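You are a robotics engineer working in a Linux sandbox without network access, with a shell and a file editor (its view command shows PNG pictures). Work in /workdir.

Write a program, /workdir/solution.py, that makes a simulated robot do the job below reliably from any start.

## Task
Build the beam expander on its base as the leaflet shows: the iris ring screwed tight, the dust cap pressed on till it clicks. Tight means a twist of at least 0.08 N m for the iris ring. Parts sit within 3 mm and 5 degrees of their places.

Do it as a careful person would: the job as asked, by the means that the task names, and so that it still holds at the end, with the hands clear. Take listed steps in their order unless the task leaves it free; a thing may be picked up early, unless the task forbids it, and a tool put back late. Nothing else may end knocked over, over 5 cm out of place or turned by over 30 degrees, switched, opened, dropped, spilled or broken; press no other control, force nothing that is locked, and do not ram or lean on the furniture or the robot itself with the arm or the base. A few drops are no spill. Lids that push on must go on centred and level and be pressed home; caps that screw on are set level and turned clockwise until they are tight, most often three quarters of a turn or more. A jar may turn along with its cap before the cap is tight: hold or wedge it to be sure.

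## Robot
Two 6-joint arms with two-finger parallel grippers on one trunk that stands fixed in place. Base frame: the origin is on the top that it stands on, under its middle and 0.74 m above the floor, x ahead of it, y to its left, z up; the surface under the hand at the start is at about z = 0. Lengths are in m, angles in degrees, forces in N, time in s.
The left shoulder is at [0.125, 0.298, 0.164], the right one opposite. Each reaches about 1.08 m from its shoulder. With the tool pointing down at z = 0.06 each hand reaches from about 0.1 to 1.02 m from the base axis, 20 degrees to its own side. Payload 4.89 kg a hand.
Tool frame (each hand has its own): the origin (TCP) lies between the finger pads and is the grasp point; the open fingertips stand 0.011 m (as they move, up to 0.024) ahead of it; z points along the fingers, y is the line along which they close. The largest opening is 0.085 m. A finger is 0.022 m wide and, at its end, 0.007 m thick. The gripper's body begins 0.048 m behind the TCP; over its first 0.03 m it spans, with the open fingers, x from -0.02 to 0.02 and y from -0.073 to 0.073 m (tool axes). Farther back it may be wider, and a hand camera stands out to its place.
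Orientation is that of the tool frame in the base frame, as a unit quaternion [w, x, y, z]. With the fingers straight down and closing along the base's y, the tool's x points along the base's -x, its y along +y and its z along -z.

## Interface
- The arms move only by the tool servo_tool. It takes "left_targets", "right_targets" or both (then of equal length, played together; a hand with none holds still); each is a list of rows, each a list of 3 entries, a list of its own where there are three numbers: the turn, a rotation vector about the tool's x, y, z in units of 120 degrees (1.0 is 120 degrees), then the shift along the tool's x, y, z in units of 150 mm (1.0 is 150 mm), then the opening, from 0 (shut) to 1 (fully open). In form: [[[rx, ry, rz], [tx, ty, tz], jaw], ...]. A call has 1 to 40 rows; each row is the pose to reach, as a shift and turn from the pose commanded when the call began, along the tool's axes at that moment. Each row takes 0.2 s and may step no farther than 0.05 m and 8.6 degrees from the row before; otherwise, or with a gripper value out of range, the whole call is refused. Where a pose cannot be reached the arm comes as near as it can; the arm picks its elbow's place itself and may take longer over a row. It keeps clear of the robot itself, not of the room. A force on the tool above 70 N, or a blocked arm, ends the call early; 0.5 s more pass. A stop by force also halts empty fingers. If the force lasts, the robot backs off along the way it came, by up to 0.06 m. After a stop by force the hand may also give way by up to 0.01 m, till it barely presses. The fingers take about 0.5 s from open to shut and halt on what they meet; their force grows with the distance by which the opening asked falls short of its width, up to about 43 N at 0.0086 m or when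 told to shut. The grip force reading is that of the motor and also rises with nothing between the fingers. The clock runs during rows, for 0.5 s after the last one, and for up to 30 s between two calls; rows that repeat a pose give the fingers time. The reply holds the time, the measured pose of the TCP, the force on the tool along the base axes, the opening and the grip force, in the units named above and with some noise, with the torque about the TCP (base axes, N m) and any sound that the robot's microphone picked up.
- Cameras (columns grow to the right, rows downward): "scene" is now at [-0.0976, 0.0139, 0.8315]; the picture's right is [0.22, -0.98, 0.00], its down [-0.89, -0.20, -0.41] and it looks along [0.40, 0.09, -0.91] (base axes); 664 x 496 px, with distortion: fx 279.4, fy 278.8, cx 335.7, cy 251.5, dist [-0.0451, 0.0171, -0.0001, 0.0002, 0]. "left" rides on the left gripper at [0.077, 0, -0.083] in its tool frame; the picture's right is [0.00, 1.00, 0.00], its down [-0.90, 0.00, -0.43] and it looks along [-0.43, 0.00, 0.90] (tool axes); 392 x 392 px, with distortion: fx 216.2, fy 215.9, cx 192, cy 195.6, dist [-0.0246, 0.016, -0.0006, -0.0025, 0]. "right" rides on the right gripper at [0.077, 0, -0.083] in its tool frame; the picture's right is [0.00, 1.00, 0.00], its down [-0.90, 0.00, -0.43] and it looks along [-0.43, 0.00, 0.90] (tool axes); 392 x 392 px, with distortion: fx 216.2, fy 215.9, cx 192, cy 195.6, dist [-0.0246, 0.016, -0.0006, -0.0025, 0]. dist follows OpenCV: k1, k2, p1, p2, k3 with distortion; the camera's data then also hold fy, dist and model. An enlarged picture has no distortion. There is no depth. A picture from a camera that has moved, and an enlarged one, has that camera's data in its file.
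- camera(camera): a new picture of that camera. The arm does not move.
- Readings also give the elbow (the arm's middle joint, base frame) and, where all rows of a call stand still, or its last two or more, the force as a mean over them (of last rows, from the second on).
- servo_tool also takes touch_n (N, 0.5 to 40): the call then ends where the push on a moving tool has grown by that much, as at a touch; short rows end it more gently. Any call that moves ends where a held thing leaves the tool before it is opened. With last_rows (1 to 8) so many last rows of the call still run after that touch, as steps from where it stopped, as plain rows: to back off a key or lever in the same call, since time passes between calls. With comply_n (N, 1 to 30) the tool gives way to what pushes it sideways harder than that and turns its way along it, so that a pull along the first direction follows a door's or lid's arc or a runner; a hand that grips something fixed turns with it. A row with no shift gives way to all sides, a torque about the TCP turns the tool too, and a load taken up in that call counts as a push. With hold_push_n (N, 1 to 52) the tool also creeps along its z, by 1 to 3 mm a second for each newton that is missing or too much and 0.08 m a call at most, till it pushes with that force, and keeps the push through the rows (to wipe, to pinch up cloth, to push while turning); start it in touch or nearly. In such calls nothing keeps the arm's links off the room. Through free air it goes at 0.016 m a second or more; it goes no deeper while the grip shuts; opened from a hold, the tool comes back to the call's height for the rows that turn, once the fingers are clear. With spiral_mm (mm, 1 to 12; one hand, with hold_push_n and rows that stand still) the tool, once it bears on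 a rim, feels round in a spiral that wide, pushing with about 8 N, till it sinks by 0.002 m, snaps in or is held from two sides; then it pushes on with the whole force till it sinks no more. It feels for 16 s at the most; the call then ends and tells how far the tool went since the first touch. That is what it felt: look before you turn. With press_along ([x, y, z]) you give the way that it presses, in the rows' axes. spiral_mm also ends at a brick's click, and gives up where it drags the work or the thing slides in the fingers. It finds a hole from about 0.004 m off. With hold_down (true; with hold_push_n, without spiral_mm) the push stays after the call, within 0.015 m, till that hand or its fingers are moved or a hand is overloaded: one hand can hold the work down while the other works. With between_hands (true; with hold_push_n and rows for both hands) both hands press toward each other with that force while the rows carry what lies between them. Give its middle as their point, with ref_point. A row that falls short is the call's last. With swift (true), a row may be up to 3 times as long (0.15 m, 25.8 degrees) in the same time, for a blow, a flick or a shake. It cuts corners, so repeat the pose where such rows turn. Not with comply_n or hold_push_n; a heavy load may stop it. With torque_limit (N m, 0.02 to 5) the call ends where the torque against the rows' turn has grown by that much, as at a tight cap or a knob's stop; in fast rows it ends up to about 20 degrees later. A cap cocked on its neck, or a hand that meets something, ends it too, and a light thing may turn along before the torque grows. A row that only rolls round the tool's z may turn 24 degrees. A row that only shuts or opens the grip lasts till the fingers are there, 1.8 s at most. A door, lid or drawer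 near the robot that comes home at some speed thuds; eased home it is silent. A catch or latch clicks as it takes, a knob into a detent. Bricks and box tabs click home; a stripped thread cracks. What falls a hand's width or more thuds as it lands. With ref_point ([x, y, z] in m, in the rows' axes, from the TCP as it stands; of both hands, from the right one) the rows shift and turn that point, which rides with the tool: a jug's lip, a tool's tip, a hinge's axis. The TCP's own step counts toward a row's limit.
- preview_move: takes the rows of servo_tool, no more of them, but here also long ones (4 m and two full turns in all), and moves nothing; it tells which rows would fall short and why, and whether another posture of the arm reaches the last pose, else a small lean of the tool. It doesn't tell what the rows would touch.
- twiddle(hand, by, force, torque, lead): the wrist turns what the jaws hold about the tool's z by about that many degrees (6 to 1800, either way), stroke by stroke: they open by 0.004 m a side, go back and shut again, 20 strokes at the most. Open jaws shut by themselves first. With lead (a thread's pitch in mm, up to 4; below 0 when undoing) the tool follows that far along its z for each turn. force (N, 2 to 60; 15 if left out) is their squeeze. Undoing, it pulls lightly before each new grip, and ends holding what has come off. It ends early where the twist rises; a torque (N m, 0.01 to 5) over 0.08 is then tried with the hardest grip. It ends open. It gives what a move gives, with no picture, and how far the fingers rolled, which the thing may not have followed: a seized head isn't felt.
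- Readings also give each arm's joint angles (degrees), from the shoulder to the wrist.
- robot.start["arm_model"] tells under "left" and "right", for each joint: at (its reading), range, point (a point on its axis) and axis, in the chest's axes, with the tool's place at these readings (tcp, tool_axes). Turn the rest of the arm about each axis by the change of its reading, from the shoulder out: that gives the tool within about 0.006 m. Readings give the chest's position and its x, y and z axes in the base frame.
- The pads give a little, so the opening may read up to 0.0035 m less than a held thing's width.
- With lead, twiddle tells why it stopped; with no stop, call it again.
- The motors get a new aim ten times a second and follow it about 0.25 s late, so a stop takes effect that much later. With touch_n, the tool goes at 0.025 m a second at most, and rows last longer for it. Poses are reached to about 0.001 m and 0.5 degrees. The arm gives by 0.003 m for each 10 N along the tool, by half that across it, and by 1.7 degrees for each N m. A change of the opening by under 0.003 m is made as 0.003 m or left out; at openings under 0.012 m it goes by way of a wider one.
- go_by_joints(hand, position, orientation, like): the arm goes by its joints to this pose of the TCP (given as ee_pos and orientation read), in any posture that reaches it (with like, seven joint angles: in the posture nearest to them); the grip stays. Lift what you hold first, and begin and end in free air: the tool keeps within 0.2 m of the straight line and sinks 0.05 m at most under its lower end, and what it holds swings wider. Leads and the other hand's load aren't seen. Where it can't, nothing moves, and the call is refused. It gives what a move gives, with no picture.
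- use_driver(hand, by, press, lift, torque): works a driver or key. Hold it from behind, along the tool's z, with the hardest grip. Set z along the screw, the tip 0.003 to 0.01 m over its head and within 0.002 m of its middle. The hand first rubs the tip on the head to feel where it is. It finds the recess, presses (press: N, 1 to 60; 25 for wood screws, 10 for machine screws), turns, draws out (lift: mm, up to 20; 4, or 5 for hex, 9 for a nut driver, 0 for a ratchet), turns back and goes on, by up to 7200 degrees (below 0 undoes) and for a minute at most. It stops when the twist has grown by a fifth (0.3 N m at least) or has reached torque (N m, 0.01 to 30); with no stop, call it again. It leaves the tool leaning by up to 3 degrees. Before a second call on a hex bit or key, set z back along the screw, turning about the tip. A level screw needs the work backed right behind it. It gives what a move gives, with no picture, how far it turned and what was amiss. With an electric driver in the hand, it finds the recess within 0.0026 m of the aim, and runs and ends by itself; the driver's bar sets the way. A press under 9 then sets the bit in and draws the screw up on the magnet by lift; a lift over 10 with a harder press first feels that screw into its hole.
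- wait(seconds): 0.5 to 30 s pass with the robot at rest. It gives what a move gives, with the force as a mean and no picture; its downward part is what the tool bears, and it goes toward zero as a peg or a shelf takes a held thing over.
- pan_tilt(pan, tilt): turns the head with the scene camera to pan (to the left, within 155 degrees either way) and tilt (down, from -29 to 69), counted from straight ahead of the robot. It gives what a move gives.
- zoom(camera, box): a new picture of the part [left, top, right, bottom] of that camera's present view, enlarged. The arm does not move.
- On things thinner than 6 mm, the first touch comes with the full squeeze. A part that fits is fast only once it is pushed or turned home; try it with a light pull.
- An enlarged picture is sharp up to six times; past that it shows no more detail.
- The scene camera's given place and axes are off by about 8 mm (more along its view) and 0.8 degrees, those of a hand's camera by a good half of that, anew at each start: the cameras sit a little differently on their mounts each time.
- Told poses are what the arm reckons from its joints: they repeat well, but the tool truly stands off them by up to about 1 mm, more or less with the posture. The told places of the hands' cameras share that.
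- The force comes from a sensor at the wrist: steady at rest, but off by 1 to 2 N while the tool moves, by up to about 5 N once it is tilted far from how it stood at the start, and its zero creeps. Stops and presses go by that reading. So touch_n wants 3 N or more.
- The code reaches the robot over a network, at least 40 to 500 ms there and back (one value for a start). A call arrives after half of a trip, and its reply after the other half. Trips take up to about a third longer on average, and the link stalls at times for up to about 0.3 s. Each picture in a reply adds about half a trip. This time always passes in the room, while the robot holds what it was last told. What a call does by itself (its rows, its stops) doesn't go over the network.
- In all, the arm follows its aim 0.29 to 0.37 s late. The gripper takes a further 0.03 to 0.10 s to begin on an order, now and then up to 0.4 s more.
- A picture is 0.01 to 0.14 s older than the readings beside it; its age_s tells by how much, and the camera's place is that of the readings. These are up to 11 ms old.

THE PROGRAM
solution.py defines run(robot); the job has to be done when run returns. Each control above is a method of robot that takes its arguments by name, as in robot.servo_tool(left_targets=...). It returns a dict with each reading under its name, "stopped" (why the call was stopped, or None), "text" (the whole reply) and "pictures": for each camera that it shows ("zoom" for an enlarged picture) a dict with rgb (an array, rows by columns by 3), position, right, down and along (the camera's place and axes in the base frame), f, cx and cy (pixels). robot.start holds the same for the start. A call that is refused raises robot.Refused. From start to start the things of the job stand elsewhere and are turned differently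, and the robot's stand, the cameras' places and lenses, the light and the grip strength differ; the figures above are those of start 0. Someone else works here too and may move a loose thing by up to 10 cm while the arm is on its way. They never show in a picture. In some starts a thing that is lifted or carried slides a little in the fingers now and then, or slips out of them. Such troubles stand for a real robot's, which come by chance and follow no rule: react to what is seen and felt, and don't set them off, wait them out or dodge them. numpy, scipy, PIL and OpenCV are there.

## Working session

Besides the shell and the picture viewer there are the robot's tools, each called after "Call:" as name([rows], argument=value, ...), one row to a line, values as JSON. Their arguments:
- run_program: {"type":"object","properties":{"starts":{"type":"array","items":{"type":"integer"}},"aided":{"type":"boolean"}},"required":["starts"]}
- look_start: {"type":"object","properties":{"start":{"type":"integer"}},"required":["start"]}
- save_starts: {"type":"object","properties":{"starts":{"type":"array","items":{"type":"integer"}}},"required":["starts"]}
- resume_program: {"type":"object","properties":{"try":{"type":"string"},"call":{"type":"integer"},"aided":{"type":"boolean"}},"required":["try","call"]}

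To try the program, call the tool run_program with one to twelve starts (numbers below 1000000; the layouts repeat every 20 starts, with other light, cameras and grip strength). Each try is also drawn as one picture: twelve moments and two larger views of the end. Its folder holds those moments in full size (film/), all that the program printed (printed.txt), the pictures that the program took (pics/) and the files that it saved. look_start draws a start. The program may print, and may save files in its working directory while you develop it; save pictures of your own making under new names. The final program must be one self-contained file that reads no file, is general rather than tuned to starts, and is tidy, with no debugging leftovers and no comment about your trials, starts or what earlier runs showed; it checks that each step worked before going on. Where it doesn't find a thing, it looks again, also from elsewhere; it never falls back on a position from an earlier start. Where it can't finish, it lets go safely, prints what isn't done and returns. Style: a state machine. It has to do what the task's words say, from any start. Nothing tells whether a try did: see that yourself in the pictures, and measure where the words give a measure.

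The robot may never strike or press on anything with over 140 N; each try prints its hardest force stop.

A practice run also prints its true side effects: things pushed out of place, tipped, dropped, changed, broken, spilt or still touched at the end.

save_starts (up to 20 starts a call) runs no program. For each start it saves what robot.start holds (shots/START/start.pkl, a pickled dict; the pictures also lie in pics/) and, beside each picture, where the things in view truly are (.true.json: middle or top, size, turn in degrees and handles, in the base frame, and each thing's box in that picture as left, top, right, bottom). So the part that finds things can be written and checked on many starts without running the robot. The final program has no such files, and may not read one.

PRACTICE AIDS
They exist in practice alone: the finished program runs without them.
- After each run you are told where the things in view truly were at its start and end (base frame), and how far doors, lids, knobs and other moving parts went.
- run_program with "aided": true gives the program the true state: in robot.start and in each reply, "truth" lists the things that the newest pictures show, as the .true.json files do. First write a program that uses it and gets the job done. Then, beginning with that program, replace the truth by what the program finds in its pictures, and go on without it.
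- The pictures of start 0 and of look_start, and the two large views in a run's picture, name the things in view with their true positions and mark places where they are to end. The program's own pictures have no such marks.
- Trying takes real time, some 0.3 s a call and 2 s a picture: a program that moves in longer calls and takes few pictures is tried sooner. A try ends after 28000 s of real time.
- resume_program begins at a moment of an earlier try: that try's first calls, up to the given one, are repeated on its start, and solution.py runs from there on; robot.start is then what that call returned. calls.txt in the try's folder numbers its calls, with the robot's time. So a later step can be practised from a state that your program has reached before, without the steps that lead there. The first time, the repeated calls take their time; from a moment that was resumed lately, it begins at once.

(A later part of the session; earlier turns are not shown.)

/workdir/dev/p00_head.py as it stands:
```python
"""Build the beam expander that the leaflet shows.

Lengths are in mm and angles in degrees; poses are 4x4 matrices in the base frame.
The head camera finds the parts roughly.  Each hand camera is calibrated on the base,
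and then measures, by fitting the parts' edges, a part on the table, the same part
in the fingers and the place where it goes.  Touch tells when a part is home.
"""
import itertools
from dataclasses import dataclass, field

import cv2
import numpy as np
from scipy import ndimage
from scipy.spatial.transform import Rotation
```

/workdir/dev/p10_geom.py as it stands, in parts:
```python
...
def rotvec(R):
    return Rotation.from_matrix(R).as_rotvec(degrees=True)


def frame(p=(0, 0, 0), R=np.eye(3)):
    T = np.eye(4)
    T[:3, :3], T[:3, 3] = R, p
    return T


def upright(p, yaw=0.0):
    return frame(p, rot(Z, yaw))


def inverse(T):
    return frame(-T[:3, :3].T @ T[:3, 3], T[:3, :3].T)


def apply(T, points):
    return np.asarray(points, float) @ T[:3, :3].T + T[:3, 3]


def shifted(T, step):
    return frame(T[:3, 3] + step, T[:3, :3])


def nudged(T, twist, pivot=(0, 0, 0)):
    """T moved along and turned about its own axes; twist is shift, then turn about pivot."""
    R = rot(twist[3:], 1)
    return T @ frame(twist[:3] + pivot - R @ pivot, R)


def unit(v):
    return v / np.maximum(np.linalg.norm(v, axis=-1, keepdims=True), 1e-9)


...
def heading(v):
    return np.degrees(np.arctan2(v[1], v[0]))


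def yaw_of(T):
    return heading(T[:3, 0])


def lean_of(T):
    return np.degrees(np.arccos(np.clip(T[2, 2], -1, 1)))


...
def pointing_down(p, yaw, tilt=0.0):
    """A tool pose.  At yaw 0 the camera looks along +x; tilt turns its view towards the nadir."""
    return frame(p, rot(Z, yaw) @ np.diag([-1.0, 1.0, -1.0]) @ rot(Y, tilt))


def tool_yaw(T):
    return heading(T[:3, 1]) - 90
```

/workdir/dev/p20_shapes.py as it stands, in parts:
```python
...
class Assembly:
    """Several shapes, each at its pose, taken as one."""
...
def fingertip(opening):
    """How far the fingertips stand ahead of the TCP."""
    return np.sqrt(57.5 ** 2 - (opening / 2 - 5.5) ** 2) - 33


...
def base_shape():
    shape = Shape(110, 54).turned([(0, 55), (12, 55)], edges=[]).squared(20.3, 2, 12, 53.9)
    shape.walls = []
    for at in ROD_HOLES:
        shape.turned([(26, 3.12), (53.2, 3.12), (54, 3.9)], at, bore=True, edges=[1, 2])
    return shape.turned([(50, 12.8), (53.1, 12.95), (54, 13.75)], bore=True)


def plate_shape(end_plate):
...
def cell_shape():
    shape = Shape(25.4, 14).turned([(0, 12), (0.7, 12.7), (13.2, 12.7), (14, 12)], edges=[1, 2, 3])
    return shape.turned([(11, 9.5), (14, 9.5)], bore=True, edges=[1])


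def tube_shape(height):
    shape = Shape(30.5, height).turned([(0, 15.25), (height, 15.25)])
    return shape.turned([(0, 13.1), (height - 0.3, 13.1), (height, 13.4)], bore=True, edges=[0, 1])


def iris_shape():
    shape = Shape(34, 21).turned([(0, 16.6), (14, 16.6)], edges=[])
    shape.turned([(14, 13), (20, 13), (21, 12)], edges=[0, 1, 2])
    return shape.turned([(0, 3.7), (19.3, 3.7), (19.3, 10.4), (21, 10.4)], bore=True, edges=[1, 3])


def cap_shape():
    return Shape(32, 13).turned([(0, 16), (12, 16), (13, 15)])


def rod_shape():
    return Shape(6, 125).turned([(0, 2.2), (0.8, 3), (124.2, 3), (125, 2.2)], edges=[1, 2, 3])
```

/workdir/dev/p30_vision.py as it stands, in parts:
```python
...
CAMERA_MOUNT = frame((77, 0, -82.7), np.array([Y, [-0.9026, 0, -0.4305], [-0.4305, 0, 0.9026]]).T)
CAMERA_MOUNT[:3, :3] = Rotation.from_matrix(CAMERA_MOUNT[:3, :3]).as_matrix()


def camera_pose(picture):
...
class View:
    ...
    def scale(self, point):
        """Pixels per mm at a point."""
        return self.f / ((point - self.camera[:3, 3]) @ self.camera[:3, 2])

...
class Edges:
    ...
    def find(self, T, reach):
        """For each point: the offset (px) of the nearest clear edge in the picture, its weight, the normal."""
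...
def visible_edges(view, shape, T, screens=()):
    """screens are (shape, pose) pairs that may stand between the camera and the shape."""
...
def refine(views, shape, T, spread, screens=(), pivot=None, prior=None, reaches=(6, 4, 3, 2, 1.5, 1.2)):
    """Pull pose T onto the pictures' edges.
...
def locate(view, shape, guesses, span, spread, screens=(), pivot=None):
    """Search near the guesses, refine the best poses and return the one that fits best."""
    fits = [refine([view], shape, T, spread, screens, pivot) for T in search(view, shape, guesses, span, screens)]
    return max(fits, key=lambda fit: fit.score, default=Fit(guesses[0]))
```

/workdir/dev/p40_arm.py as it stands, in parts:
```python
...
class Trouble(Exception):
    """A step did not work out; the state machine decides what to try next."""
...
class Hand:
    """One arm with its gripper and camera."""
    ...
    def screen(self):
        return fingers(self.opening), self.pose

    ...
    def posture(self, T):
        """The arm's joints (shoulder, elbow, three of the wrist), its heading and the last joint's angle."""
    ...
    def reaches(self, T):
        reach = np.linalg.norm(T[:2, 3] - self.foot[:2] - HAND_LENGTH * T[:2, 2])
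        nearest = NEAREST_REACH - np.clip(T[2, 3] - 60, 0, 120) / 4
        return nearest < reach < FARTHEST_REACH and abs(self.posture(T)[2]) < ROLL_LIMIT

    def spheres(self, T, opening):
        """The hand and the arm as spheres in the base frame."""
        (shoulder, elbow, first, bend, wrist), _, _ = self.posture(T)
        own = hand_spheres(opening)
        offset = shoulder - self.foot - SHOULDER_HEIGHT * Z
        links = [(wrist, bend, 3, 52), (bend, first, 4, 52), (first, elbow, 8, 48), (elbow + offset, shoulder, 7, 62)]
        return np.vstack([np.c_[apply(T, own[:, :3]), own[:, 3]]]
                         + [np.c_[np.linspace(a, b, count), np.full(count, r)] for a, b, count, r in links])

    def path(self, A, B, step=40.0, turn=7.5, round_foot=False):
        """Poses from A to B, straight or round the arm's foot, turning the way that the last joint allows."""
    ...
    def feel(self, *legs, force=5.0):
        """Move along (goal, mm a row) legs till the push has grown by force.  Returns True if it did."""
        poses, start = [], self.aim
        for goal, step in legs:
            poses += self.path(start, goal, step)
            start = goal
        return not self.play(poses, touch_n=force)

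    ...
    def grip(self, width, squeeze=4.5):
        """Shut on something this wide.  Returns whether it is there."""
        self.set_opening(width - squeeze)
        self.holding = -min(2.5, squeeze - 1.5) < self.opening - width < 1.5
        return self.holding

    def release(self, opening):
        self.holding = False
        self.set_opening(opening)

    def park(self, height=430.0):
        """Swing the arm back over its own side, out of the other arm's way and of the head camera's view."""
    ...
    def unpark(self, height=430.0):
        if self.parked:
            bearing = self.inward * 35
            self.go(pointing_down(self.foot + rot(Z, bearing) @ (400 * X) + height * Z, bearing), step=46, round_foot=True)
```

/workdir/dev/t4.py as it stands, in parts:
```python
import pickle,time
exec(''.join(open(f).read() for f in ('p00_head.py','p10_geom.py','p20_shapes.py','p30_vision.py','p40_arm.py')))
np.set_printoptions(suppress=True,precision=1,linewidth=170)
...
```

```bash
cd /workdir/dev; cat > p50_bench.py <<'E'


# ---------------------------------------------------------------- the kit and the bench

@dataclass(frozen=True, eq=False)
class Kind:
    """A sort of part and the way it is held."""
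    name: str
    shape: Shape
    tips: tuple           # where the fingertips come to be: aside from its axis, above its underside
    entry: float          # how far above its seat it first meets what guides it
    tilt: float = 0.0     # the tool's lean
    span: float = None    # the width between the pads, if not the part's own
    square: bool = False

    @property
    def width(self):
        return self.span or self.shape.width

    @property
    def radius(self):
        return self.shape.width * (0.68 if self.square else 0.5)

    def grasp(self, yaw=0.0):
        """The tool's pose in the part's frame."""
        tips = pointing_down(rot(Z, yaw) @ [self.tips[0], 0, self.tips[1]], yaw, self.tilt)
        return tips @ frame(-fingertip(self.width) * Z)


BASE = Kind("base", base_shape(), (0, 0), 0)
GREEN = Kind("green lens cell", cell_shape(), (0, 5.5), 4)
GOLD = Kind("gold waveplate cell", cell_shape(), (15, 6.5), 5, tilt=10, span=24.1)
PURPLE = Kind("purple lens cell", cell_shape(), (0, 6.5), 5)
SHORT_TUBE = Kind("short lens tube", tube_shape(15), (0, 5), 10)
LONG_TUBE = Kind("long lens tube", tube_shape(30), (0, 22), 10)
ROD = Kind("cage rod", rod_shape(), (0, 97), 28)
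RED = Kind("red cage plate", plate_shape(False), (2, 9.5), 82, tilt=43, square=True)
BLUE = Kind("blue cage plate", plate_shape(False), (0, 2.5), 40, square=True)
SILVER = Kind("silver end plate", plate_shape(True), (0, 2.5), 12, square=True)
IRIS = Kind("iris ring", iris_shape(), (0, 4), 7)
CAP = Kind("dust cap", cap_shape(), (0, 3), 7)

# The leaflet's steps: what goes on, and where its underside sits on the base.
STEPS = [(GREEN, (0, 0, 50)), (SHORT_TUBE, (0, 0, 54)), *[(ROD, (*at, 26)) for at in ROD_HOLES],
         (RED, (0, 0, 69)), (GOLD, (0, 0, 76.7)), (LONG_TUBE, (0, 0, 81.7)), (BLUE, (0, 0, 111.7)),
         (PURPLE, (0, 0, 119.4)), (SHORT_TUBE, (0, 0, 124.4)), (SILVER, (0, 0, 139.4)),
         (IRIS, (0, 0, 152.1)), (CAP, (0, 0, 166.1))]

MAST = (0, 0, 48, 1000)


@dataclass(eq=False)
class Part:
    kind: Kind
    pose: np.ndarray

    def middle(self):
        return apply(self.pose, self.kind.shape.height / 2 * Z)

    def spine(self):
        """The part as spheres along its axis."""
        height, radius = self.kind.shape.height, self.kind.radius
        count = int(np.ceil(height / max(radius, 10)))
        return np.c_[apply(self.pose, np.outer((np.arange(count) + 0.5) / count * height, Z)), np.full(count, radius)]

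    def posts(self):
        height = self.kind.shape.height
        if lean_of(self.pose) < 10:
            return [(*self.middle()[:2], self.kind.radius, self.pose[2, 3] + height)]
        return [(x, y, r + 2, z + r) for x, y, z, r in self.spine()]


class Bench:
    """What stands on the table.  Obstacles are posts: (x, y, radius, top)."""

    def __init__(self, hands):
        self.hands = hands
        self.base = None
        self.loose, self.built, self.fixtures = [], [], []

    def tower(self):
        """The base with what has been built on it, in the base's own frame."""
        return Assembly([(BASE.shape, np.eye(4))] + [(part.kind.shape, part.pose) for part in self.built])

    def posts(self, but=None):
        posts = [MAST, *self.fixtures] + [(*hand.foot[:2], 85, 240) for hand in self.hands]
        for part in self.loose:
            posts += part.posts() if part is not but else []
        if self.base is not None and but is not BASE:
            x, y = self.base[:2, 3]
            posts += [(x, y, 56, 44), (x, y, 29, 54)]
            for part in self.built:
                posts += Part(part.kind, self.base @ part.pose).posts()
        return np.array(posts, float)

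    def room(self, hand, poses, opening, load=None, but=None):
        """The least gap between anything and the arm (with a load, posed in the tool's frame) at these poses."""
        spheres = [hand.spheres(T, opening) for T in poses]
        if load:
            spheres += [Part(load.kind, T @ load.pose).spine() for T in poses]
        spheres, posts = np.vstack(spheres), self.posts(but)
        aside = np.linalg.norm(spheres[:, None, :2] - posts[:, :2], axis=2) - posts[:, 2]
        above = spheres[:, 2:3] - posts[:, 3]
        gaps = np.where((aside > 0) & (above > 0), np.hypot(aside, above), np.maximum(aside, above)).min(1)
        other = next(h for h in self.hands if h is not hand)
        theirs = other.spheres(other.pose, FULL_OPENING)
        between = (np.linalg.norm(spheres[:, None, :3] - theirs[:, :3], axis=2) - theirs[:, 3]).min(1) - 15
        return (np.minimum(gaps, between) - spheres[:, 3]).min()

    def travel(self, hand, goal, load=None, margin=14.0):
        """Go up, across and down to the goal, by the lowest way that is clear."""
        start, ways = hand.aim, []
        for height in np.arange(max(start[2, 3], goal[2, 3]), 480, 20):
            up, over = (shifted(T, (height - T[2, 3]) * Z) for T in (start, goal))
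            for round_foot in (False, True):
                poses = [up] + hand.path(up, over, 25, 12, round_foot)
                if all(hand.reaches(T) for T in poses[1:]):
                    ways.append((self.room(hand, poses, hand.asked_opening, load), up, over, round_foot))
                    if ways[-1][0] > margin:
                        break
            if ways and ways[-1][0] > margin:
                break
        room, up, over, round_foot = max(ways, key=lambda way: way[0], default=(0, None, None, None))
        if room <= 0:
            raise Trouble(f"the {hand.side} arm has no clear way")
        goals = [T for T, before in ((up, start), (over, up), (goal, over)) if not np.allclose(T, before, atol=1e-3)]
        hand.go(*goals or [goal], step=30 if load else 42, round_foot=round_foot)

    def best(self, hand, options, opening, but=None, enough=20.0):
        """Of several options (each a list of tool poses) the roomiest and handiest one, with its rating."""
        rated = [(-np.inf, None)]
        for poses in options:
            if all(hand.reaches(T) for T in poses):
                roll = max(abs(hand.posture(T)[2]) for T in poses)
                rated.append((min(self.room(hand, poses, opening, but=but), enough) - roll / 60, poses))
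        return max(rated, key=lambda entry: entry[0])


def facing(point, spot, yaw, tilt=0.0):
    """The tool pose that has the point at a spot of the tool's frame."""
    return pointing_down(point, yaw, tilt) @ frame(-np.array(spot, float))
E
cat > p60_calib.py <<'E'


# ---------------------------------------------------------------- hand camera calibration

# Where the top of the base is put in the tool's frame, the tool's turn and its tilt.
CALIBRATION_VIEWS = [((40, 0, 130), 0, 0), ((0, 0, 60), 0, 0), ((70, 0, 70), 0, 0), ((30, 60, 90), 0, 0),
                     ((30, -60, 90), 0, 0), ((20, 0, 60), -80, 0), ((0, 0, 60), -40, 30), ((30, 0, 70), 0, -12),
                     ((0, 0, 60), 40, 30), ((20, 0, 60), 80, 0), ((50, 0, 60), 160, 0), ((50, 0, 60), -160, 0)]


def adjust_mount(sightings, base):
    """The base's pose and the camera's mount that best explain edges seen from several tool poses."""
    def unpack(x):
        return upright(base[:3, 3] + x[:3], yaw_of(base) + x[3]), nudged(CAMERA_MOUNT, x[4:])

    def misfit(x):
        pose, mount = unpack(x)
        terms = [x[4:] / np.repeat([6, 1], 3), [pose[2, 3] / 0.5]]
        for edges, pixels, normals, weights in sightings:
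            edges.view.camera = edges.view.tool @ mount
            off = ((edges.pixels(pose) - pixels) * normals).sum(1) / edges.view.scale(base[:3, 3]) / 0.15
            terms.append(np.sign(off) * np.sqrt(2 * (np.hypot(1, off) - 1) * weights * 3 / len(off)))
        return np.concatenate(terms)

    return unpack(least_squares(misfit, np.zeros(10)).x)


def calibrate(bench, hand):
    """Find how the hand's camera sits on its mount, and with that where the base stands."""
    shape, sightings = BASE.shape, []

    def viewpoints(yaw):
        top = apply(bench.base, shape.height * Z)
        poses = [facing(top, spot, yaw + turn, tilt) for spot, turn, tilt in CALIBRATION_VIEWS]
        return [T if hand.reaches(T) and bench.room(hand, [T], FULL_OPENING) > 15 else None for T in poses]

    natural = heading(bench.base[:3, 3] - hand.foot)
    yaw = max(natural + np.array([0, -30, 30, -60, 60, -90, 90, -120, 120]),
              key=lambda yaw: sum(T is not None for T in viewpoints(yaw)[:10]))
    for index in range(len(CALIBRATION_VIEWS)):
        T = viewpoints(yaw)[index]
        if T is None or len(sightings) == 10:
            continue
        bench.travel(hand, T)
        view = hand.look(apply(bench.base, 48 * Z), 38 if sightings else 60)
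        turns = (0,) if sightings else np.arange(0, 90, 6)
        guesses = [bench.base @ upright((0, 0, 0), turn) for turn in turns]
        fit = locate(view, shape, guesses, 12 if sightings else 30, (6, 6, 8, 1, 1, 4), [hand.screen()])
        fit = refine([view], shape, fit.pose, (6, 6, 8, 1, 1, 4), [hand.screen()])
        if fit.score < GOOD_FIT:
            continue
        edges = visible_edges(view, shape, fit.pose, [hand.screen()])
        offsets, weights, normals = edges.find(fit.pose, 1.2)
        sightings.append((edges, edges.pixels(fit.pose) + offsets[:, None] * normals, normals, weights))
        bench.base, hand.mount = adjust_mount(sightings, upright(fit.pose[:3, 3] * [1, 1, 0], yaw_of(fit.pose)))
    if len(sightings) < 6:
        raise Trouble(f"the {hand.side} camera saw the base too seldom")
    hand.calibrated = True
E
sed -i 's/^from scipy.spatial.transform import Rotation/from scipy.optimize import least_squares\nfrom scipy.spatial.transform import Rotation/' p00_head.py
python3 - <<'E'
s=open('/workdir/dev/p30_vision.py').read()
s=s.replace('''CAMERA_MOUNT[:3, :3] = Rotation.from_matrix(CAMERA_MOUNT[:3, :3]).as_matrix()
''','''CAMERA_MOUNT[:3, :3] = Rotation.from_matrix(CAMERA_MOUNT[:3, :3]).as_matrix()
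GOOD_FIT = 0.45
''')
open('/workdir/dev/p30_vision.py','w').write(s)
E
cat > tail_dbg.py <<'E'


# ======== development only
import pickle as _pk, time as _tm, os as _os
np.set_printoptions(suppress=True, precision=2, linewidth=200)
LOG = []; CALLS = [0]; OVER = []
def _overlay(view, shape, T, screens, text):
    im = (255 * (view.rgb / 255.) ** 0.65).astype(np.uint8).copy()
    k = 392 / im.shape[0]
    im = cv2.resize(im, None, fx=k, fy=k, interpolation=cv2.INTER_AREA) if k != 1 else im
    e = visible_edges(view, shape, T, screens)
    if len(e.points):
        off, w, n = e.find(T, 1.5)
        for u, o, ww in zip(e.pixels(T) * k, off, w):
            cv2.circle(im, (int(u[0] * 8), int(u[1] * 8)), 7, (0, 255, 0) if abs(o) < 1.3 and ww > .1 else (255, 0, 0), -1, cv2.LINE_AA, 3)
    cv2.putText(im, text, (3, 14), 0, .45, (255, 255, 0), 1, cv2.LINE_AA)
    return im[:, :392] if im.shape[1] == 392 else im[:, (im.shape[1] - 392) // 2:][:, :392]
def note(text, view, shape, fit, screens=()):
    OVER.append(_overlay(view, shape, fit.pose, screens, f"{len(OVER)} {text} {fit.score:.2f}"))
def flush():
    for k in range(0, len(OVER), 20):
        ims = OVER[k:k + 20]; ims = ims + [0 * ims[0]] * (-len(ims) % 5)
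        cv2.imwrite(f"over{k // 20}.jpg", np.vstack([np.hstack(ims[i:i + 5]) for i in range(0, len(ims), 5)])[..., ::-1], [1, 90])
    _pk.dump(LOG, open("log.pkl", "wb"))
class Spy:
    def __init__(s, robot):
        s._r = robot; s.start = robot.start; s.Refused = robot.Refused; s.truth = robot.start.get("truth"); s.t = robot.start.get("t", 0); s.last = robot.start
    def __getattr__(s, name):
        f = getattr(s._r, name)
        def call(**kw):
            r = f(**kw); CALLS[0] += 1
            if r.get("truth") is not None: s.truth = r["truth"]
            if "t" in r: s.t = r["t"]
            if "left_ee_pos" in r: s.last = r
            return r
        return call
_look = Hand.look
def look(self, point, radius):
    v = _look(self, point, radius)
    LOG.append(dict(call=CALLS[0], side=self.side, rgb=v.rgb, f=v.f, centre=v.centre, camera=v.camera.copy(), tool=v.tool, opening=self.opening, truth=self.robot.truth))
    return v
Hand.look = look
def say(hand, tag):
    print(f"[{CALLS[0]} t{hand.robot.t:.0f}] {tag}: p", hand.pose[:3, 3], "F", hand.force, "M", hand.moment, f"w {hand.opening:.1f}", (hand.stopped or "")[:70])
E
cat > x1.py <<'E'

KINDS = {k.name: k for k, _ in STEPS}
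def bench_from_truth(robot, hands):
    bench = Bench(hands)
    rods = []
    for t in robot.start["truth"]["things"] if isinstance(robot.start["truth"], dict) else robot.start["truth"]:
        c = 1000 * np.array(t["centre"])
        T = upright((c[0], c[1], 1000 * t["foot_top_z"][0]), t["yaw"])
        if t["name"].startswith("fibre"): bench.base = T
        elif t["name"] in KINDS:
            bench.loose.append(Part(KINDS[t["name"]], T))
            if t["name"] == "cage rod": rods.append(c)
    rods = np.array(rods); d = unit(rods[-1] - rods[0])
    bench.fixtures += [(*(rods.mean(0) + s * d)[:2], 22, 27) for s in np.linspace(-54, 54, 7)]
    for v in np.linspace(0, 1, 6):
        bench.fixtures += [(LEAF_X + 134 * v, y, 18, 265 * v + 25) for y in np.arange(LEAF_Y - 210, LEAF_Y + 211, 30)]
    return bench
E
cat > x2.py <<'E'
LEAF_X, LEAF_Y = 480, 0
def run(robot):
    robot = Spy(robot)
    hands = [Hand(robot, "right"), Hand(robot, "left")]
    bench = bench_from_truth(robot, hands)
    print(robot.start["truth"] if not isinstance(robot.start["truth"], list) else [t["name"] for t in robot.start["truth"]])
    try:
        for h in hands: h.park(); say(h, "parked")
        z = robot.zoom(camera="scene", box=[150, 60, 520, 338])
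        print([t for t in z["truth"] if "leaf" in t["name"] or "stand" in t["name"]])
    finally:
        flush()
E
cat > mk.sh <<'E'
#!/bin/bash
# mk.sh extra files...   -> solution.py = p*.py + debug tail + extras
cd /workdir/dev; cat p[0-9]*.py tail_dbg.py "$@" > ../solution.py; python3 -m pyflakes ../solution.py 2>/dev/null | head; python3 -c "import ast;ast.parse(open('/workdir/solution.py').read())"
E
chmod +x mk.sh; ./mk.sh x1.py x2.py
```

```text
(no output)
```

Call:
run_program(starts=[3], aided=true)

```text
start 3: the program ran to its end; ended at 17 s after 5 calls; force stops 0; side effects: none; picture: runs/008_start3/film.png
truly, at the start (base frame, m): fibre port base middle [0.277, -0.005, 0.027], turned 106.0 degrees; cage rod middle [0.373, 0.2, 0.067], turned -102.0 degrees; cage rod middle [0.365, 0.167, 0.067], turned -102.0 degrees; cage rod middle [0.358, 0.133, 0.067], turned -102.0 degrees; cage rod middle [0.351, 0.1, 0.067], turned -102.0 degrees; green lens cell middle [0.169, 0.078, 0.007], turned 119.0 degrees; short lens tube middle [0.248, 0.233, 0.008], turned -56.0 degrees; red cage plate middle [0.204, 0.139, 0.006], turned -7.0 degrees; gold waveplate cell middle [0.161, -0.072, 0.007], turned -58.0 degrees; long lens tube middle [0.402, -0.082, 0.015], turned -102.0 degrees; blue cage plate middle [0.27, -0.318, 0.006], turned -37.0 degrees; purple lens cell middle [0.189, -0.242, 0.007], turned -55.0 degrees; short lens tube middle [0.139, -0.122, 0.008], turned 84.0 degrees; silver end plate middle [0.393, 0.001, 0.01], turned -148.0 degrees; iris ring middle [0.347, -0.162, 0.011], turned 109.0 degrees; dust cap middle [0.292, -0.166, 0.007], turned -177.0 degrees
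truly, at the end (base frame, m): fibre port base middle [0.277, -0.005, 0.027], turned 106.0 degrees; cage rod middle [0.373, 0.2, 0.067], turned -102.0 degrees; cage rod middle [0.365, 0.167, 0.067], turned -102.0 degrees; cage rod middle [0.358, 0.133, 0.067], turned -102.0 degrees; cage rod middle [0.351, 0.1, 0.067], turned -102.0 degrees; green lens cell middle [0.169, 0.078, 0.007], turned 119.0 degrees; short lens tube middle [0.248, 0.233, 0.008], turned -56.0 degrees; red cage plate middle [0.204, 0.139, 0.006], turned -7.0 degrees; gold waveplate cell middle [0.161, -0.072, 0.007], turned -58.0 degrees; long lens tube middle [0.402, -0.082, 0.015], turned -102.0 degrees; blue cage plate middle [0.27, -0.318, 0.006], turned -37.0 degrees; purple lens cell middle [0.189, -0.242, 0.007], turned -55.0 degrees; short lens tube middle [0.139, -0.122, 0.008], turned 84.0 degrees; silver end plate middle [0.393, 0.001, 0.01], turned -148.0 degrees; iris ring middle [0.347, -0.162, 0.011], turned 109.0 degrees; dust cap middle [0.292, -0.166, 0.007], turned -177.0 degrees
['fibre port base', 'cage rod', 'cage rod', 'cage rod', 'cage rod', 'green lens cell', 'short lens tube', 'red cage plate', 'gold waveplate cell', 'long lens tube', 'blue cage plate', 'purple lens cell', 'short lens tube', 'silver end plate', 'iris ring', 'dust cap']
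[2 t8] parked: p [-169.3 -748.1  428.9] F [ 0.1  0.4 -0.2] M [-0.05  0.01  0.01] w 85.1 
[4 t16] parked: p [-169.6  748.2  430.3] F [ 0.2  0.5 -0.3] M [-0.04  0.03 -0.01] w 85.1 
[]
```

View /workdir/runs/008_start3/film.png

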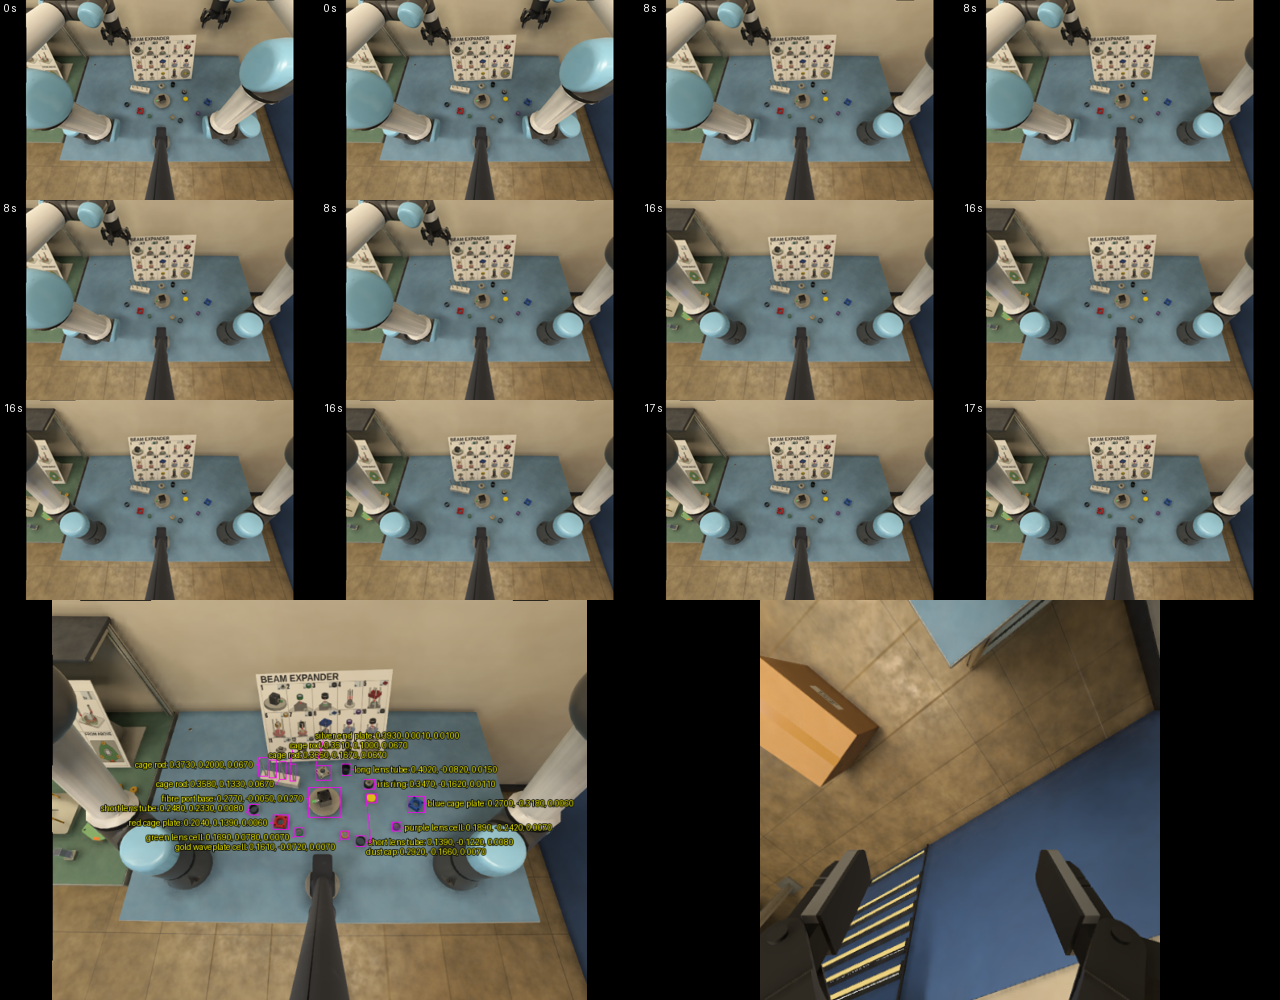

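```bash
cd /workdir; ls runs/008_start3/* ; grep -l leaflet shots/*/pics/*.true.json | head -30; python3 - <<'E'
import json,glob
for f in sorted(glob.glob('/workdir/shots/*/pics/*.true.json')):
    for t in json.load(open(f))['things']:
        if 'leaf' in t['name'] or 'stand' in t['name']: print(f[15:],t)
E
```

```text
runs/008_start3/calls.txt
runs/008_start3/film.png
runs/008_start3/log.pkl
runs/008_start3/printed.txt
runs/008_start3/solution.py

runs/008_start3/film:
00_0s.png
01_0s.png
02_8s.png
03_8s.png
04_8s.png
05_8s.png
06_16s.png
07_16s.png
08_16s.png
09_16s.png
10_17s.png
11_17s.png

runs/008_start3/pics:
000_left.json
000_left.png
000_right.json
000_right.png
000_scene.json
000_scene.png
007_zoom.json
007_zoom.png
shots/11/pics/000_left.true.json
shots/11/pics/000_right.true.json
shots/11/pics/000_scene.true.json
shots/18/pics/000_left.true.json
shots/18/pics/000_right.true.json
shots/18/pics/000_scene.true.json
shots/6/pics/000_left.true.json
shots/6/pics/000_right.true.json
shots/6/pics/000_scene.true.json
shots/7/pics/000_left.true.json
shots/7/pics/000_right.true.json
shots/7/pics/000_scene.true.json
11/pics/000_left.true.json {'name': 'expander leaflet', 'centre': [0.591, 0.023, 0.133], 'size': [0.42, 0.193, 0.265], 'yaw': -92.0, 'tilt': 0, 'foot_top_z': [0.0, 0.265], 'box': [-12, 93, 393, 298]}
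11/pics/000_right.true.json {'name': 'expander leaflet', 'centre': [0.591, 0.023, 0.133], 'size': [0.42, 0.193, 0.265], 'yaw': -92.0, 'tilt': 0, 'foot_top_z': [0.0, 0.265], 'box': [345, 77, 394, 180]}
11/pics/000_scene.true.json {'name': 'expander leaflet', 'centre': [0.591, 0.023, 0.133], 'size': [0.42, 0.193, 0.265], 'yaw': -92.0, 'tilt': 0, 'foot_top_z': [0.0, 0.265], 'box': [231, 93, 380, 195]}
18/pics/000_left.true.json {'name': 'expander leaflet', 'centre': [0.578, 0.089, 0.133], 'size': [0.42, 0.193, 0.265], 'yaw': -91.0, 'tilt': 0, 'foot_top_z': [0.0, 0.265], 'box': [-12, 115, 88, 259]}
18/pics/000_right.true.json {'name': 'expander leaflet', 'centre': [0.578, 0.089, 0.133], 'size': [0.42, 0.193, 0.265], 'yaw': -91.0, 'tilt': 0, 'foot_top_z': [0.0, 0.265], 'box': [122, 91, 394, 341]}
18/pics/000_scene.true.json {'name': 'expander leaflet', 'centre': [0.578, 0.089, 0.133], 'size': [0.42, 0.193, 0.265], 'yaw': -91.0, 'tilt': 0, 'foot_top_z': [0.0, 0.265], 'box': [292, 96, 444, 218]}
6/pics/000_left.true.json {'name': 'expander leaflet', 'centre': [0.555, -0.061, 0.133], 'size': [0.42, 0.193, 0.265], 'yaw': -87.0, 'tilt': 0, 'foot_top_z': [0.0, 0.265], 'box': [-15, 11, 319, 222]}
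6/pics/000_right.true.json {'name': 'expander leaflet', 'centre': [0.555, -0.061, 0.133], 'size': [0.42, 0.193, 0.265], 'yaw': -87.0, 'tilt': 0, 'foot_top_z': [0.0, 0.265], 'box': [246, 37, 394, 213]}
6/pics/000_scene.true.json {'name': 'expander leaflet', 'centre': [0.555, -0.061, 0.133], 'size': [0.42, 0.193, 0.265], 'yaw': -87.0, 'tilt': 0, 'foot_top_z': [0.0, 0.265], 'box': [248, 71, 418, 200]}
7/pics/000_left.true.json {'name': 'expander leaflet', 'centre': [0.537, -0.067, 0.133], 'size': [0.42, 0.193, 0.265], 'yaw': -89.0, 'tilt': 0, 'foot_top_z': [0.0, 0.265], 'box': [-12, 95, 145, 295]}
7/pics/000_right.true.json {'name': 'expander leaflet', 'centre': [0.537, -0.067, 0.133], 'size': [0.42, 0.193, 0.265], 'yaw': -89.0, 'tilt': 0, 'foot_top_z': [0.0, 0.265], 'box': [80, 87, 394, 357]}
7/pics/000_scene.true.json {'name': 'expander leaflet', 'centre': [0.537, -0.067, 0.133], 'size': [0.42, 0.193, 0.265], 'yaw': -89.0, 'tilt': 0, 'foot_top_z': [0.0, 0.265], 'box': [281, 128, 430, 224]}
```

```bash
cd /workdir/dev; cat > x3.py <<'E'
LEAF_X, LEAF_Y = 460, -10
STATE = "/workdir/dev/state/"

def dump(bench, k):
    names = {v: n for n, v in globals().items() if isinstance(v, Kind)}
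    d = dict(k=k, base=bench.base, fixtures=bench.fixtures, loose=[(names[p.kind], p.pose) for p in bench.loose], built=[(names[p.kind], p.pose) for p in bench.built],
             hands=[{a: v for a, v in vars(h).items() if a != "robot"} for h in bench.hands], call=CALLS[0], pics={s: {a: v for a, v in bench.hands[0].robot.start["pictures"][s].items()} for s in ("left", "right")}, arm_model=bench.hands[0].robot.start["arm_model"])
    _pk.dump(d, open(f"state{k}.pkl", "wb")); print(f"STATE {k} at call {CALLS[0]}")

def restore(robot, path):
    d = _pk.load(open(path, "rb"))
    robot.start = dict(robot.start, pictures=d["pics"], arm_model=d["arm_model"])
    hands = []
    for h in d["hands"]:
        hand = Hand.__new__(Hand); vars(hand).update(h); hand.robot = robot; hands.append(hand)
    bench = Bench(hands); bench.base = d["base"]; bench.fixtures = d["fixtures"]
    bench.loose = [Part(globals()[n], T) for n, T in d["loose"]]; bench.built = [Part(globals()[n], T) for n, T in d["built"]]
    CALLS[0] = d["call"]
    return bench, d["k"]

def tru(robot, name, near):
    c = [t for t in robot.truth if t["name"] == name]
    if not c: return None
    t = min(c, key=lambda t: np.linalg.norm(1000 * np.array(t["centre"]) - near))
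    return t["centre"], t["yaw"], t["tilt"], t["foot_top_z"]

def use(bench, hand):
    for other in bench.hands:
        if other is not hand and not other.parked: other.park()
    hand.unpark()

def pick_options(part):
    kind = part.kind
    turns = np.arange(0, 360, 90 if kind.square else 15)
    options = []
    for turn in turns:
        G = part.pose @ kind.grasp(turn)
        top = apply(part.pose, kind.shape.height * Z)
        over = shifted(G, 45 * Z)
        eye = (over @ CAMERA_MOUNT)[:3, 3]
        options.append([G, shifted(over, (top - eye) * [0.6, 0.6, 0])])
    return options

def pick(bench, hand, part):
    kind = part.kind; opening = kind.width + 14
    rating, poses = bench.best(hand, pick_options(part), opening, but=part)
    print("pick", kind.name, hand.side, "rating", round(rating, 1), "yaw", round(tool_yaw(poses[0])))
    hand.asked_opening = opening
    bench.travel(hand, poses[1])
    top = apply(part.pose, (kind.shape.height - 5) * Z)
    v1 = hand.look(top, kind.radius + 12)
    spread = (5, 5, 0.5, 0, 0, 3 * kind.square) if kind is not ROD else (5, 5, 0.5, 1, 1, 0)
    f = locate(v1, kind.shape, [part.pose], 10, spread, [hand.screen()]); note("above " + kind.name, v1, kind.shape, f, [hand.screen()])
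    grip_local = inverse(part.pose) @ poses[0]
    G = f.pose @ grip_local
    if kind is ROD: G = upright(apply(f.pose, 110 * Z) - 110 * Z, yaw_of(f.pose)) @ grip_local
    hand.go(shifted(G, (kind.shape.height - kind.tips[1] + 5) * Z))
    if hand.feel((G, 5), force=6): say(hand, "touch on descent")
    hand.go(G)
    v2 = hand.look(top, kind.radius + 5)
    f2 = refine([v2], kind.shape, f.pose, spread, [hand.screen()]); note("at", v2, kind.shape, f2, [hand.screen()])
    f3 = refine([v1, v2], kind.shape, f.pose, spread[:2] + (2,) + spread[3:], [hand.screen()])
    print("  above", f.pose[:3, 3], "at", f2.pose[:3, 3], "both", f3.pose[:3, 3], yaw_of(f3.pose).round(1), "true", tru(hand.robot, kind.name, top))
    before = inverse(v2.tool) @ f3.pose
    ok = hand.grip(kind.width); say(hand, f"grip {ok}")
    lift = 110 + 30 - kind.tips[1] if kind is ROD else 25
    hand.go(shifted(hand.aim, lift * Z), step=10)
    say(hand, "lifted")
    held = in_hand(hand, kind, before)
    print("  in hand: before", desc(kind, before), "after", desc(kind, held))
    bench.loose.remove(part)
    return Part(kind, held)

def desc(kind, held):
    return np.r_[apply(held, kind.tips[1] * Z), np.degrees(np.arcsin(held[:2, 2]))]

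def in_hand(hand, kind, prior, tag="in hand"):
    mid = apply(hand.pose @ prior, kind.shape.height / 2 * Z)
    v = hand.look(mid, kind.radius + 5 if kind is not ROD else 55)
    # express the part with its axes along the tool's, so that the spreads mean the grip's freedoms
    R = prior[:3, :3]
    across = R.T @ Y
    turn = heading(across) - 90
    turn = np.round(turn / 90) * 90 if kind.square else turn
    prior = prior @ upright((0, 0, 0), turn)
    f = refine([v], kind.shape, v.tool @ prior, (1.0, 1.0, 0.15, 1, 1, 2 * kind.square), [hand.screen()], pivot=kind.tips[1] * Z)
    note(tag, v, kind.shape, f, [hand.screen()])
    return inverse(v.tool) @ f.pose

def place_options(bench, kind, seat, held):
    turns = np.arange(0, 360, 15 if not (kind.square or kind in (GOLD, PURPLE, LONG_TUBE) or seat[2] == 124.4) else 90) + (45 if kind is GOLD else 0)
    options = []
    for turn in turns:
        G = bench.base @ upright(seat, turn) @ inverse(held)
        top = max(bench.tower().height, seat[2] + kind.entry)
        over = shifted(G, (top + 8 - seat[2]) * Z)
        eye = (over @ CAMERA_MOUNT)[:3, 3]
        out = unit(-G[:3, 0] * [1, 1, 0])
        options.append([G, over, shifted(over, (kind.radius + 22) * out * (1 if kind.tilt < 20 else -1.6))])
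    return options

def fit_tower(bench, hand, held, z, tag="tower"):
    v = hand.look(apply(bench.base, z * Z), 36)
    screens = [hand.screen()] + ([(held.kind.shape, hand.pose @ held.pose)] if held else [])
    tower = bench.tower()
    f = refine([v], tower, bench.base, (3, 3, 0.3, 0, 0, 2), screens, pivot=z * Z)
    note(tag, v, tower, f, screens)
    print("  tower moved", (f.pose[:3, 3] - bench.base[:3, 3]), round(yaw_of(f.pose) - yaw_of(bench.base), 2), "score", round(f.score, 2))
    bench.base = f.pose
    return v, screens

def approach(bench, hand, held, seat):
    kind = held.kind
    options = place_options(bench, kind, seat, held.pose)
    rating, poses = bench.best(hand, options, kind.width + 6, but=None if kind is ROD else BASE)
    print("place", kind.name, "rating", round(rating, 1), "yaw", round(tool_yaw(poses[0])))
    turn = yaw_of(inverse(bench.base) @ poses[0] @ held.pose)
    bench.travel(hand, poses[2], held, margin=7)
    say(hand, "at tower")
    again = in_hand(hand, kind, held.pose, "again")
    print("  in hand again", desc(kind, again))
    held.pose = again
    z = seat[2] + kind.entry if kind is not ROD else 54
    v, screens = fit_tower(bench, hand, held, z)
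    return bench.base @ upright(seat, turn), v, screens, poses

def place(bench, hand, held, seat):
    kind = held.kind
    target, v, screens, poses = approach(bench, hand, held, seat)
    G = target @ inverse(held.pose)
    over = shifted(G, (poses[1][2, 3] - poses[0][2, 3]) * Z)
    hand.go(over, shifted(G, (kind.entry + 3) * Z), step=15)
    print("  aim error", (hand.pose @ held.pose)[:3, 3] - target[:3, 3], rotvec(hand.pose[:3, :3] @ G[:3, :3].T)); say(hand, "hover")
    legs = [(shifted(G, (kind.entry - 4) * Z), 1.0)] + ([(shifted(G, 3 * Z), 2.5)] if kind.entry > 12 else []) + [(shifted(G, -4 * Z), 1.0)]
    touched = hand.feel(*legs, force=5)
    say(hand, f"touched {touched}")
    print("  short by", (hand.pose @ held.pose)[:3, 3] - target[:3, 3])
    hand.release(kind.width + 8); say(hand, "released")
    bench.built.append(Part(kind, upright(seat, 0)))
    hand.go(over, poses[2], step=15)
    fit_tower(bench, hand, None, seat[2] + kind.shape.height if kind is not ROD else 54, "placed")
    print("  true", tru(hand.robot, kind.name, apply(target, kind.shape.height / 2 * Z)))

def choose(bench, kind, current):
    rated = []
    for part in bench.loose:
        if part.kind is kind:
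            for hand in bench.hands:
                keep = [(h, h.pose) for h in bench.hands]
                other = next(h for h in bench.hands if h is not hand)
                other.pose = pointing_down(other.foot + rot(Z, -other.inward * 125) @ (400 * X) + 430 * Z, -other.inward * 125)
                r = bench.best(hand, pick_options(part), kind.width + 14, but=part)[0]
                for h, p in keep: h.pose = p
                rated.append((min(r, 8) + 3 * (hand is current) + r / 100, hand, part))
    return max(rated, key=lambda e: e[0])[1:]
E
cat > x4.py <<'E'
def run(robot):
    robot = Spy(robot)
    hands = [Hand(robot, "right"), Hand(robot, "left")]
    bench = bench_from_truth(robot, hands)
    try:
        for h in hands: h.park()
        for h in hands[::-1]:
            use(bench, h); calibrate(bench, h); say(h, "calibrated")
            print(bench.base[:3, 3], yaw_of(bench.base), h.mount[:3, 3], rotvec(CAMERA_MOUNT[:3, :3].T @ h.mount[:3, :3]))
        current = hands[0]
        for k, (kind, seat) in enumerate(STEPS[:6]):
            dump(bench, k)
            current, part = choose(bench, kind, current)
            use(bench, current)
            held = pick(bench, current, part)
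            place(bench, current, held, seat)
        dump(bench, 6)
    finally:
        flush()
E
./mk.sh x1.py x3.py x4.py
```

```text
(no output)
```

Call:
run_program(starts=[3], aided=true)

```text
start 3: the program crashed; ended at 23 s after 5 calls; force stops 0; side effects: none; picture: runs/009_start3/film.png
truly, at the start (base frame, m): fibre port base middle [0.277, -0.005, 0.027], turned 106.0 degrees; cage rod middle [0.373, 0.2, 0.067], turned -102.0 degrees; cage rod middle [0.365, 0.167, 0.067], turned -102.0 degrees; cage rod middle [0.358, 0.133, 0.067], turned -102.0 degrees; cage rod middle [0.351, 0.1, 0.067], turned -102.0 degrees; green lens cell middle [0.169, 0.078, 0.007], turned 119.0 degrees; short lens tube middle [0.248, 0.233, 0.008], turned -56.0 degrees; red cage plate middle [0.204, 0.139, 0.006], turned -7.0 degrees; gold waveplate cell middle [0.161, -0.072, 0.007], turned -58.0 degrees; long lens tube middle [0.402, -0.082, 0.015], turned -102.0 degrees; blue cage plate middle [0.27, -0.318, 0.006], turned -37.0 degrees; purple lens cell middle [0.189, -0.242, 0.007], turned -55.0 degrees; short lens tube middle [0.139, -0.122, 0.008], turned 84.0 degrees; silver end plate middle [0.393, 0.001, 0.01], turned -148.0 degrees; iris ring middle [0.347, -0.162, 0.011], turned 109.0 degrees; dust cap middle [0.292, -0.166, 0.007], turned -177.0 degrees
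truly, at the end (base frame, m): fibre port base middle [0.277, -0.005, 0.027], turned 106.0 degrees; cage rod middle [0.373, 0.2, 0.067], turned -102.0 degrees; cage rod middle [0.365, 0.167, 0.067], turned -102.0 degrees; cage rod middle [0.358, 0.133, 0.067], turned -102.0 degrees; cage rod middle [0.351, 0.1, 0.067], turned -102.0 degrees; green lens cell middle [0.169, 0.078, 0.007], turned 119.0 degrees; short lens tube middle [0.248, 0.233, 0.008], turned -56.0 degrees; red cage plate middle [0.204, 0.139, 0.006], turned -7.0 degrees; gold waveplate cell middle [0.161, -0.072, 0.007], turned -58.0 degrees; long lens tube middle [0.402, -0.082, 0.015], turned -102.0 degrees; blue cage plate middle [0.27, -0.318, 0.006], turned -37.0 degrees; purple lens cell middle [0.189, -0.242, 0.007], turned -55.0 degrees; short lens tube middle [0.139, -0.122, 0.008], turned 84.0 degrees; silver end plate middle [0.393, 0.001, 0.01], turned -148.0 degrees; iris ring middle [0.347, -0.162, 0.011], turned 109.0 degrees; dust cap middle [0.292, -0.166, 0.007], turned -177.0 degrees
Traceback (most recent call last):
  File "solution.py", line 1078, in run
    use(bench, h); calibrate(bench, h); say(h, "calibrated")
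                   ~~~~~~~~~^^^^^^^^^^
  File "solution.py", line 853, in calibrate
    raise Trouble(f"the {hand.side} camera saw the base too seldom")
<run_path>.Trouble: the left camera saw the base too seldom
```

```bash
cd /workdir/dev; cat > off.py <<'E'
import pickle, json, glob
def load_code(*extra):
    g = {}
    exec(''.join(open(f).read() for f in sorted(glob.glob('/workdir/dev/p[0-9]*.py')) + ['/workdir/dev/tail_dbg.py'] + list(extra)), g)
    return g
class Fake:
    def __init__(s, k):
        s.start = pickle.load(open(f'/workdir/shots/{k}/start.pkl', 'rb'))
        s.start['truth'] = json.load(open(f'/workdir/shots/{k}/pics/000_scene.true.json'))['things']
E
cat > t6.py <<'E'
from off import *
globals().update(load_code('x1.py','x3.py'))
r=Fake(3); hands=[Hand(r,'right'),Hand(r,'left')]
b=bench_from_truth(r,hands)
o=hands[0]; o.pose=pointing_down(o.foot + rot(Z, -o.inward * 125) @ (400 * X) + 430 * Z, -o.inward * 125)
h=hands[1]
top=apply(b.base,54*Z)
for yaw in (-60,0,60,-120):
  print(yaw,[(int(h.reaches(T)),round(h.posture(T)[2]),round(b.room(h,[T],85))) for T in [facing(top,s,yaw+t,ti) for s,t,ti in CALIBRATION_VIEWS]])
T=facing(top,(0,0,60),-60); print(h.spheres(T,85)); print(h.foot)
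E
python3 t6.py
```

```text
-60 [(1, 12, -13), (1, 13, -13), (1, 12, -13), (1, 6, -13), (1, 19, -13), (1, 91, -13), (1, 37, -13), (1, 14, -13), (1, -18, -13), (1, -64, -13), (1, -143, -13), (0, 173, -13)]
0 [(1, -43, -13), (1, -47, -13), (1, -41, -13), (1, -49, -13), (1, -38, -13), (1, 32, -13), (1, -4, -13), (1, -49, -13), (1, -65, -13), (1, -125, -13), (1, 150, -13), (1, 107, -13)]
60 [(1, -102, -13), (1, -107, -13), (1, -98, -13), (1, -101, -13), (1, -105, -13), (1, -26, -13), (1, -47, -13), (1, -111, -13), (1, -136, -13), (0, 173, -13), (1, 87, -13), (1, 49, -13)]
-120 [(1, 69, -13), (1, 73, -13), (1, 66, -13), (1, 67, -13), (1, 72, -13), (1, 152, -13), (1, 96, -13), (1, 77, -13), (1, 22, -13), (1, -6, -13), (1, -80, -13), (1, -121, -13)]
[[314.27  23.45 108.99   6.  ]
 [320.27  13.05 108.99   6.  ]
 [319.    19.25 124.99  12.  ]
 [328.53  24.75 150.99  17.  ]
 [331.78  26.63 162.    17.  ]
 [327.23  24.   184.    18.  ]
 [296.05   6.   199.    25.  ]
 [233.73 -23.05 108.99   6.  ]
 [239.73 -33.45 108.99   6.  ]
 [235.   -29.25 124.99  12.  ]
 [225.47 -34.75 150.99  17.  ]
 [222.22 -36.63 162.    17.  ]
 [226.77 -34.   184.    18.  ]
 [257.95 -16.   199.    25.  ]
 [277.    -5.   186.    26.  ]
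 [277.    -5.   229.    42.  ]
 [277.    -5.   274.    44.  ]
 [277.    -5.   314.    44.  ]
 [297.   -39.64 217.    26.  ]
 [237.5   63.42 214.    27.  ]
 [251.    40.03 226.    14.  ]
 [277.    -5.   356.    52.  ]
 [242.67  31.35 356.    52.  ]
 [208.35  67.71 356.    52.  ]
 [208.35  67.71 356.    52.  ]
 [240.82  98.37 356.    52.  ]
 [273.3  129.04 356.    52.  ]
 [305.78 159.71 356.    52.  ]
 [305.78 159.71 356.    48.  ]
 [274.71 192.6  389.    48.  ]
 [243.65 225.5  422.    48.  ]
 [212.59 258.4  455.    48.  ]
 [181.53 291.29 487.99  48.  ]
 [150.46 324.19 520.99  48.  ]
 [119.4  357.09 553.99  48.  ]
 [ 88.34 389.99 586.99  48.  ]
 [ -9.09 297.99 586.99  62.  ]
 [-13.81 302.99 516.49  62.  ]
 [-18.54 307.99 445.99  62.  ]
 [-23.26 313.   375.5   62.  ]
 [-27.98 318.   305.    62.  ]
 [-32.71 323.   234.5   62.  ]
 [-37.43 328.   164.    62.  ]]
[ 60. 420.   0.]
```

```bash
cd /workdir/dev; python3 - <<'E'
s=open('p40_arm.py').read()
s=s.replace("(first, elbow, 8, 48), (elbow + offset, shoulder, 7, 62)]","(first, elbow, 8, 48),\n                 (elbow + offset, (elbow + offset + shoulder) / 2, 4, 62)]")
open('p40_arm.py','w').write(s)
E
python3 t6.py | head -4; ./mk.sh x1.py x3.py x4.py
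```

```text
-60 [(1, 12, 83), (1, 13, 52), (1, 12, 72), (1, 6, 79), (1, 19, 70), (1, 91, 52), (1, 37, 47), (1, 14, 65), (1, -18, 47), (1, -64, 52), (1, -143, 36), (0, 173, 59)]
0 [(1, -43, 74), (1, -47, 52), (1, -41, 36), (1, -49, 79), (1, -38, 30), (1, 32, 52), (1, -4, 47), (1, -49, 65), (1, -65, 30), (1, -125, 52), (1, 150, 59), (1, 107, 59)]
60 [(1, -102, 83), (1, -107, 52), (1, -98, 54), (1, -101, 79), (1, -105, 79), (1, -26, 50), (1, -47, 36), (1, -111, 65), (1, -136, 30), (0, 173, 52), (1, 87, 59), (1, 49, 59)]
-120 [(1, 69, 83), (1, 73, 52), (1, 66, 72), (1, 67, 69), (1, 72, 79), (1, 152, 52), (1, 96, -1), (1, 77, 65), (1, 22, 47), (1, -6, 52), (1, -80, 59), (1, -121, 50)]
```

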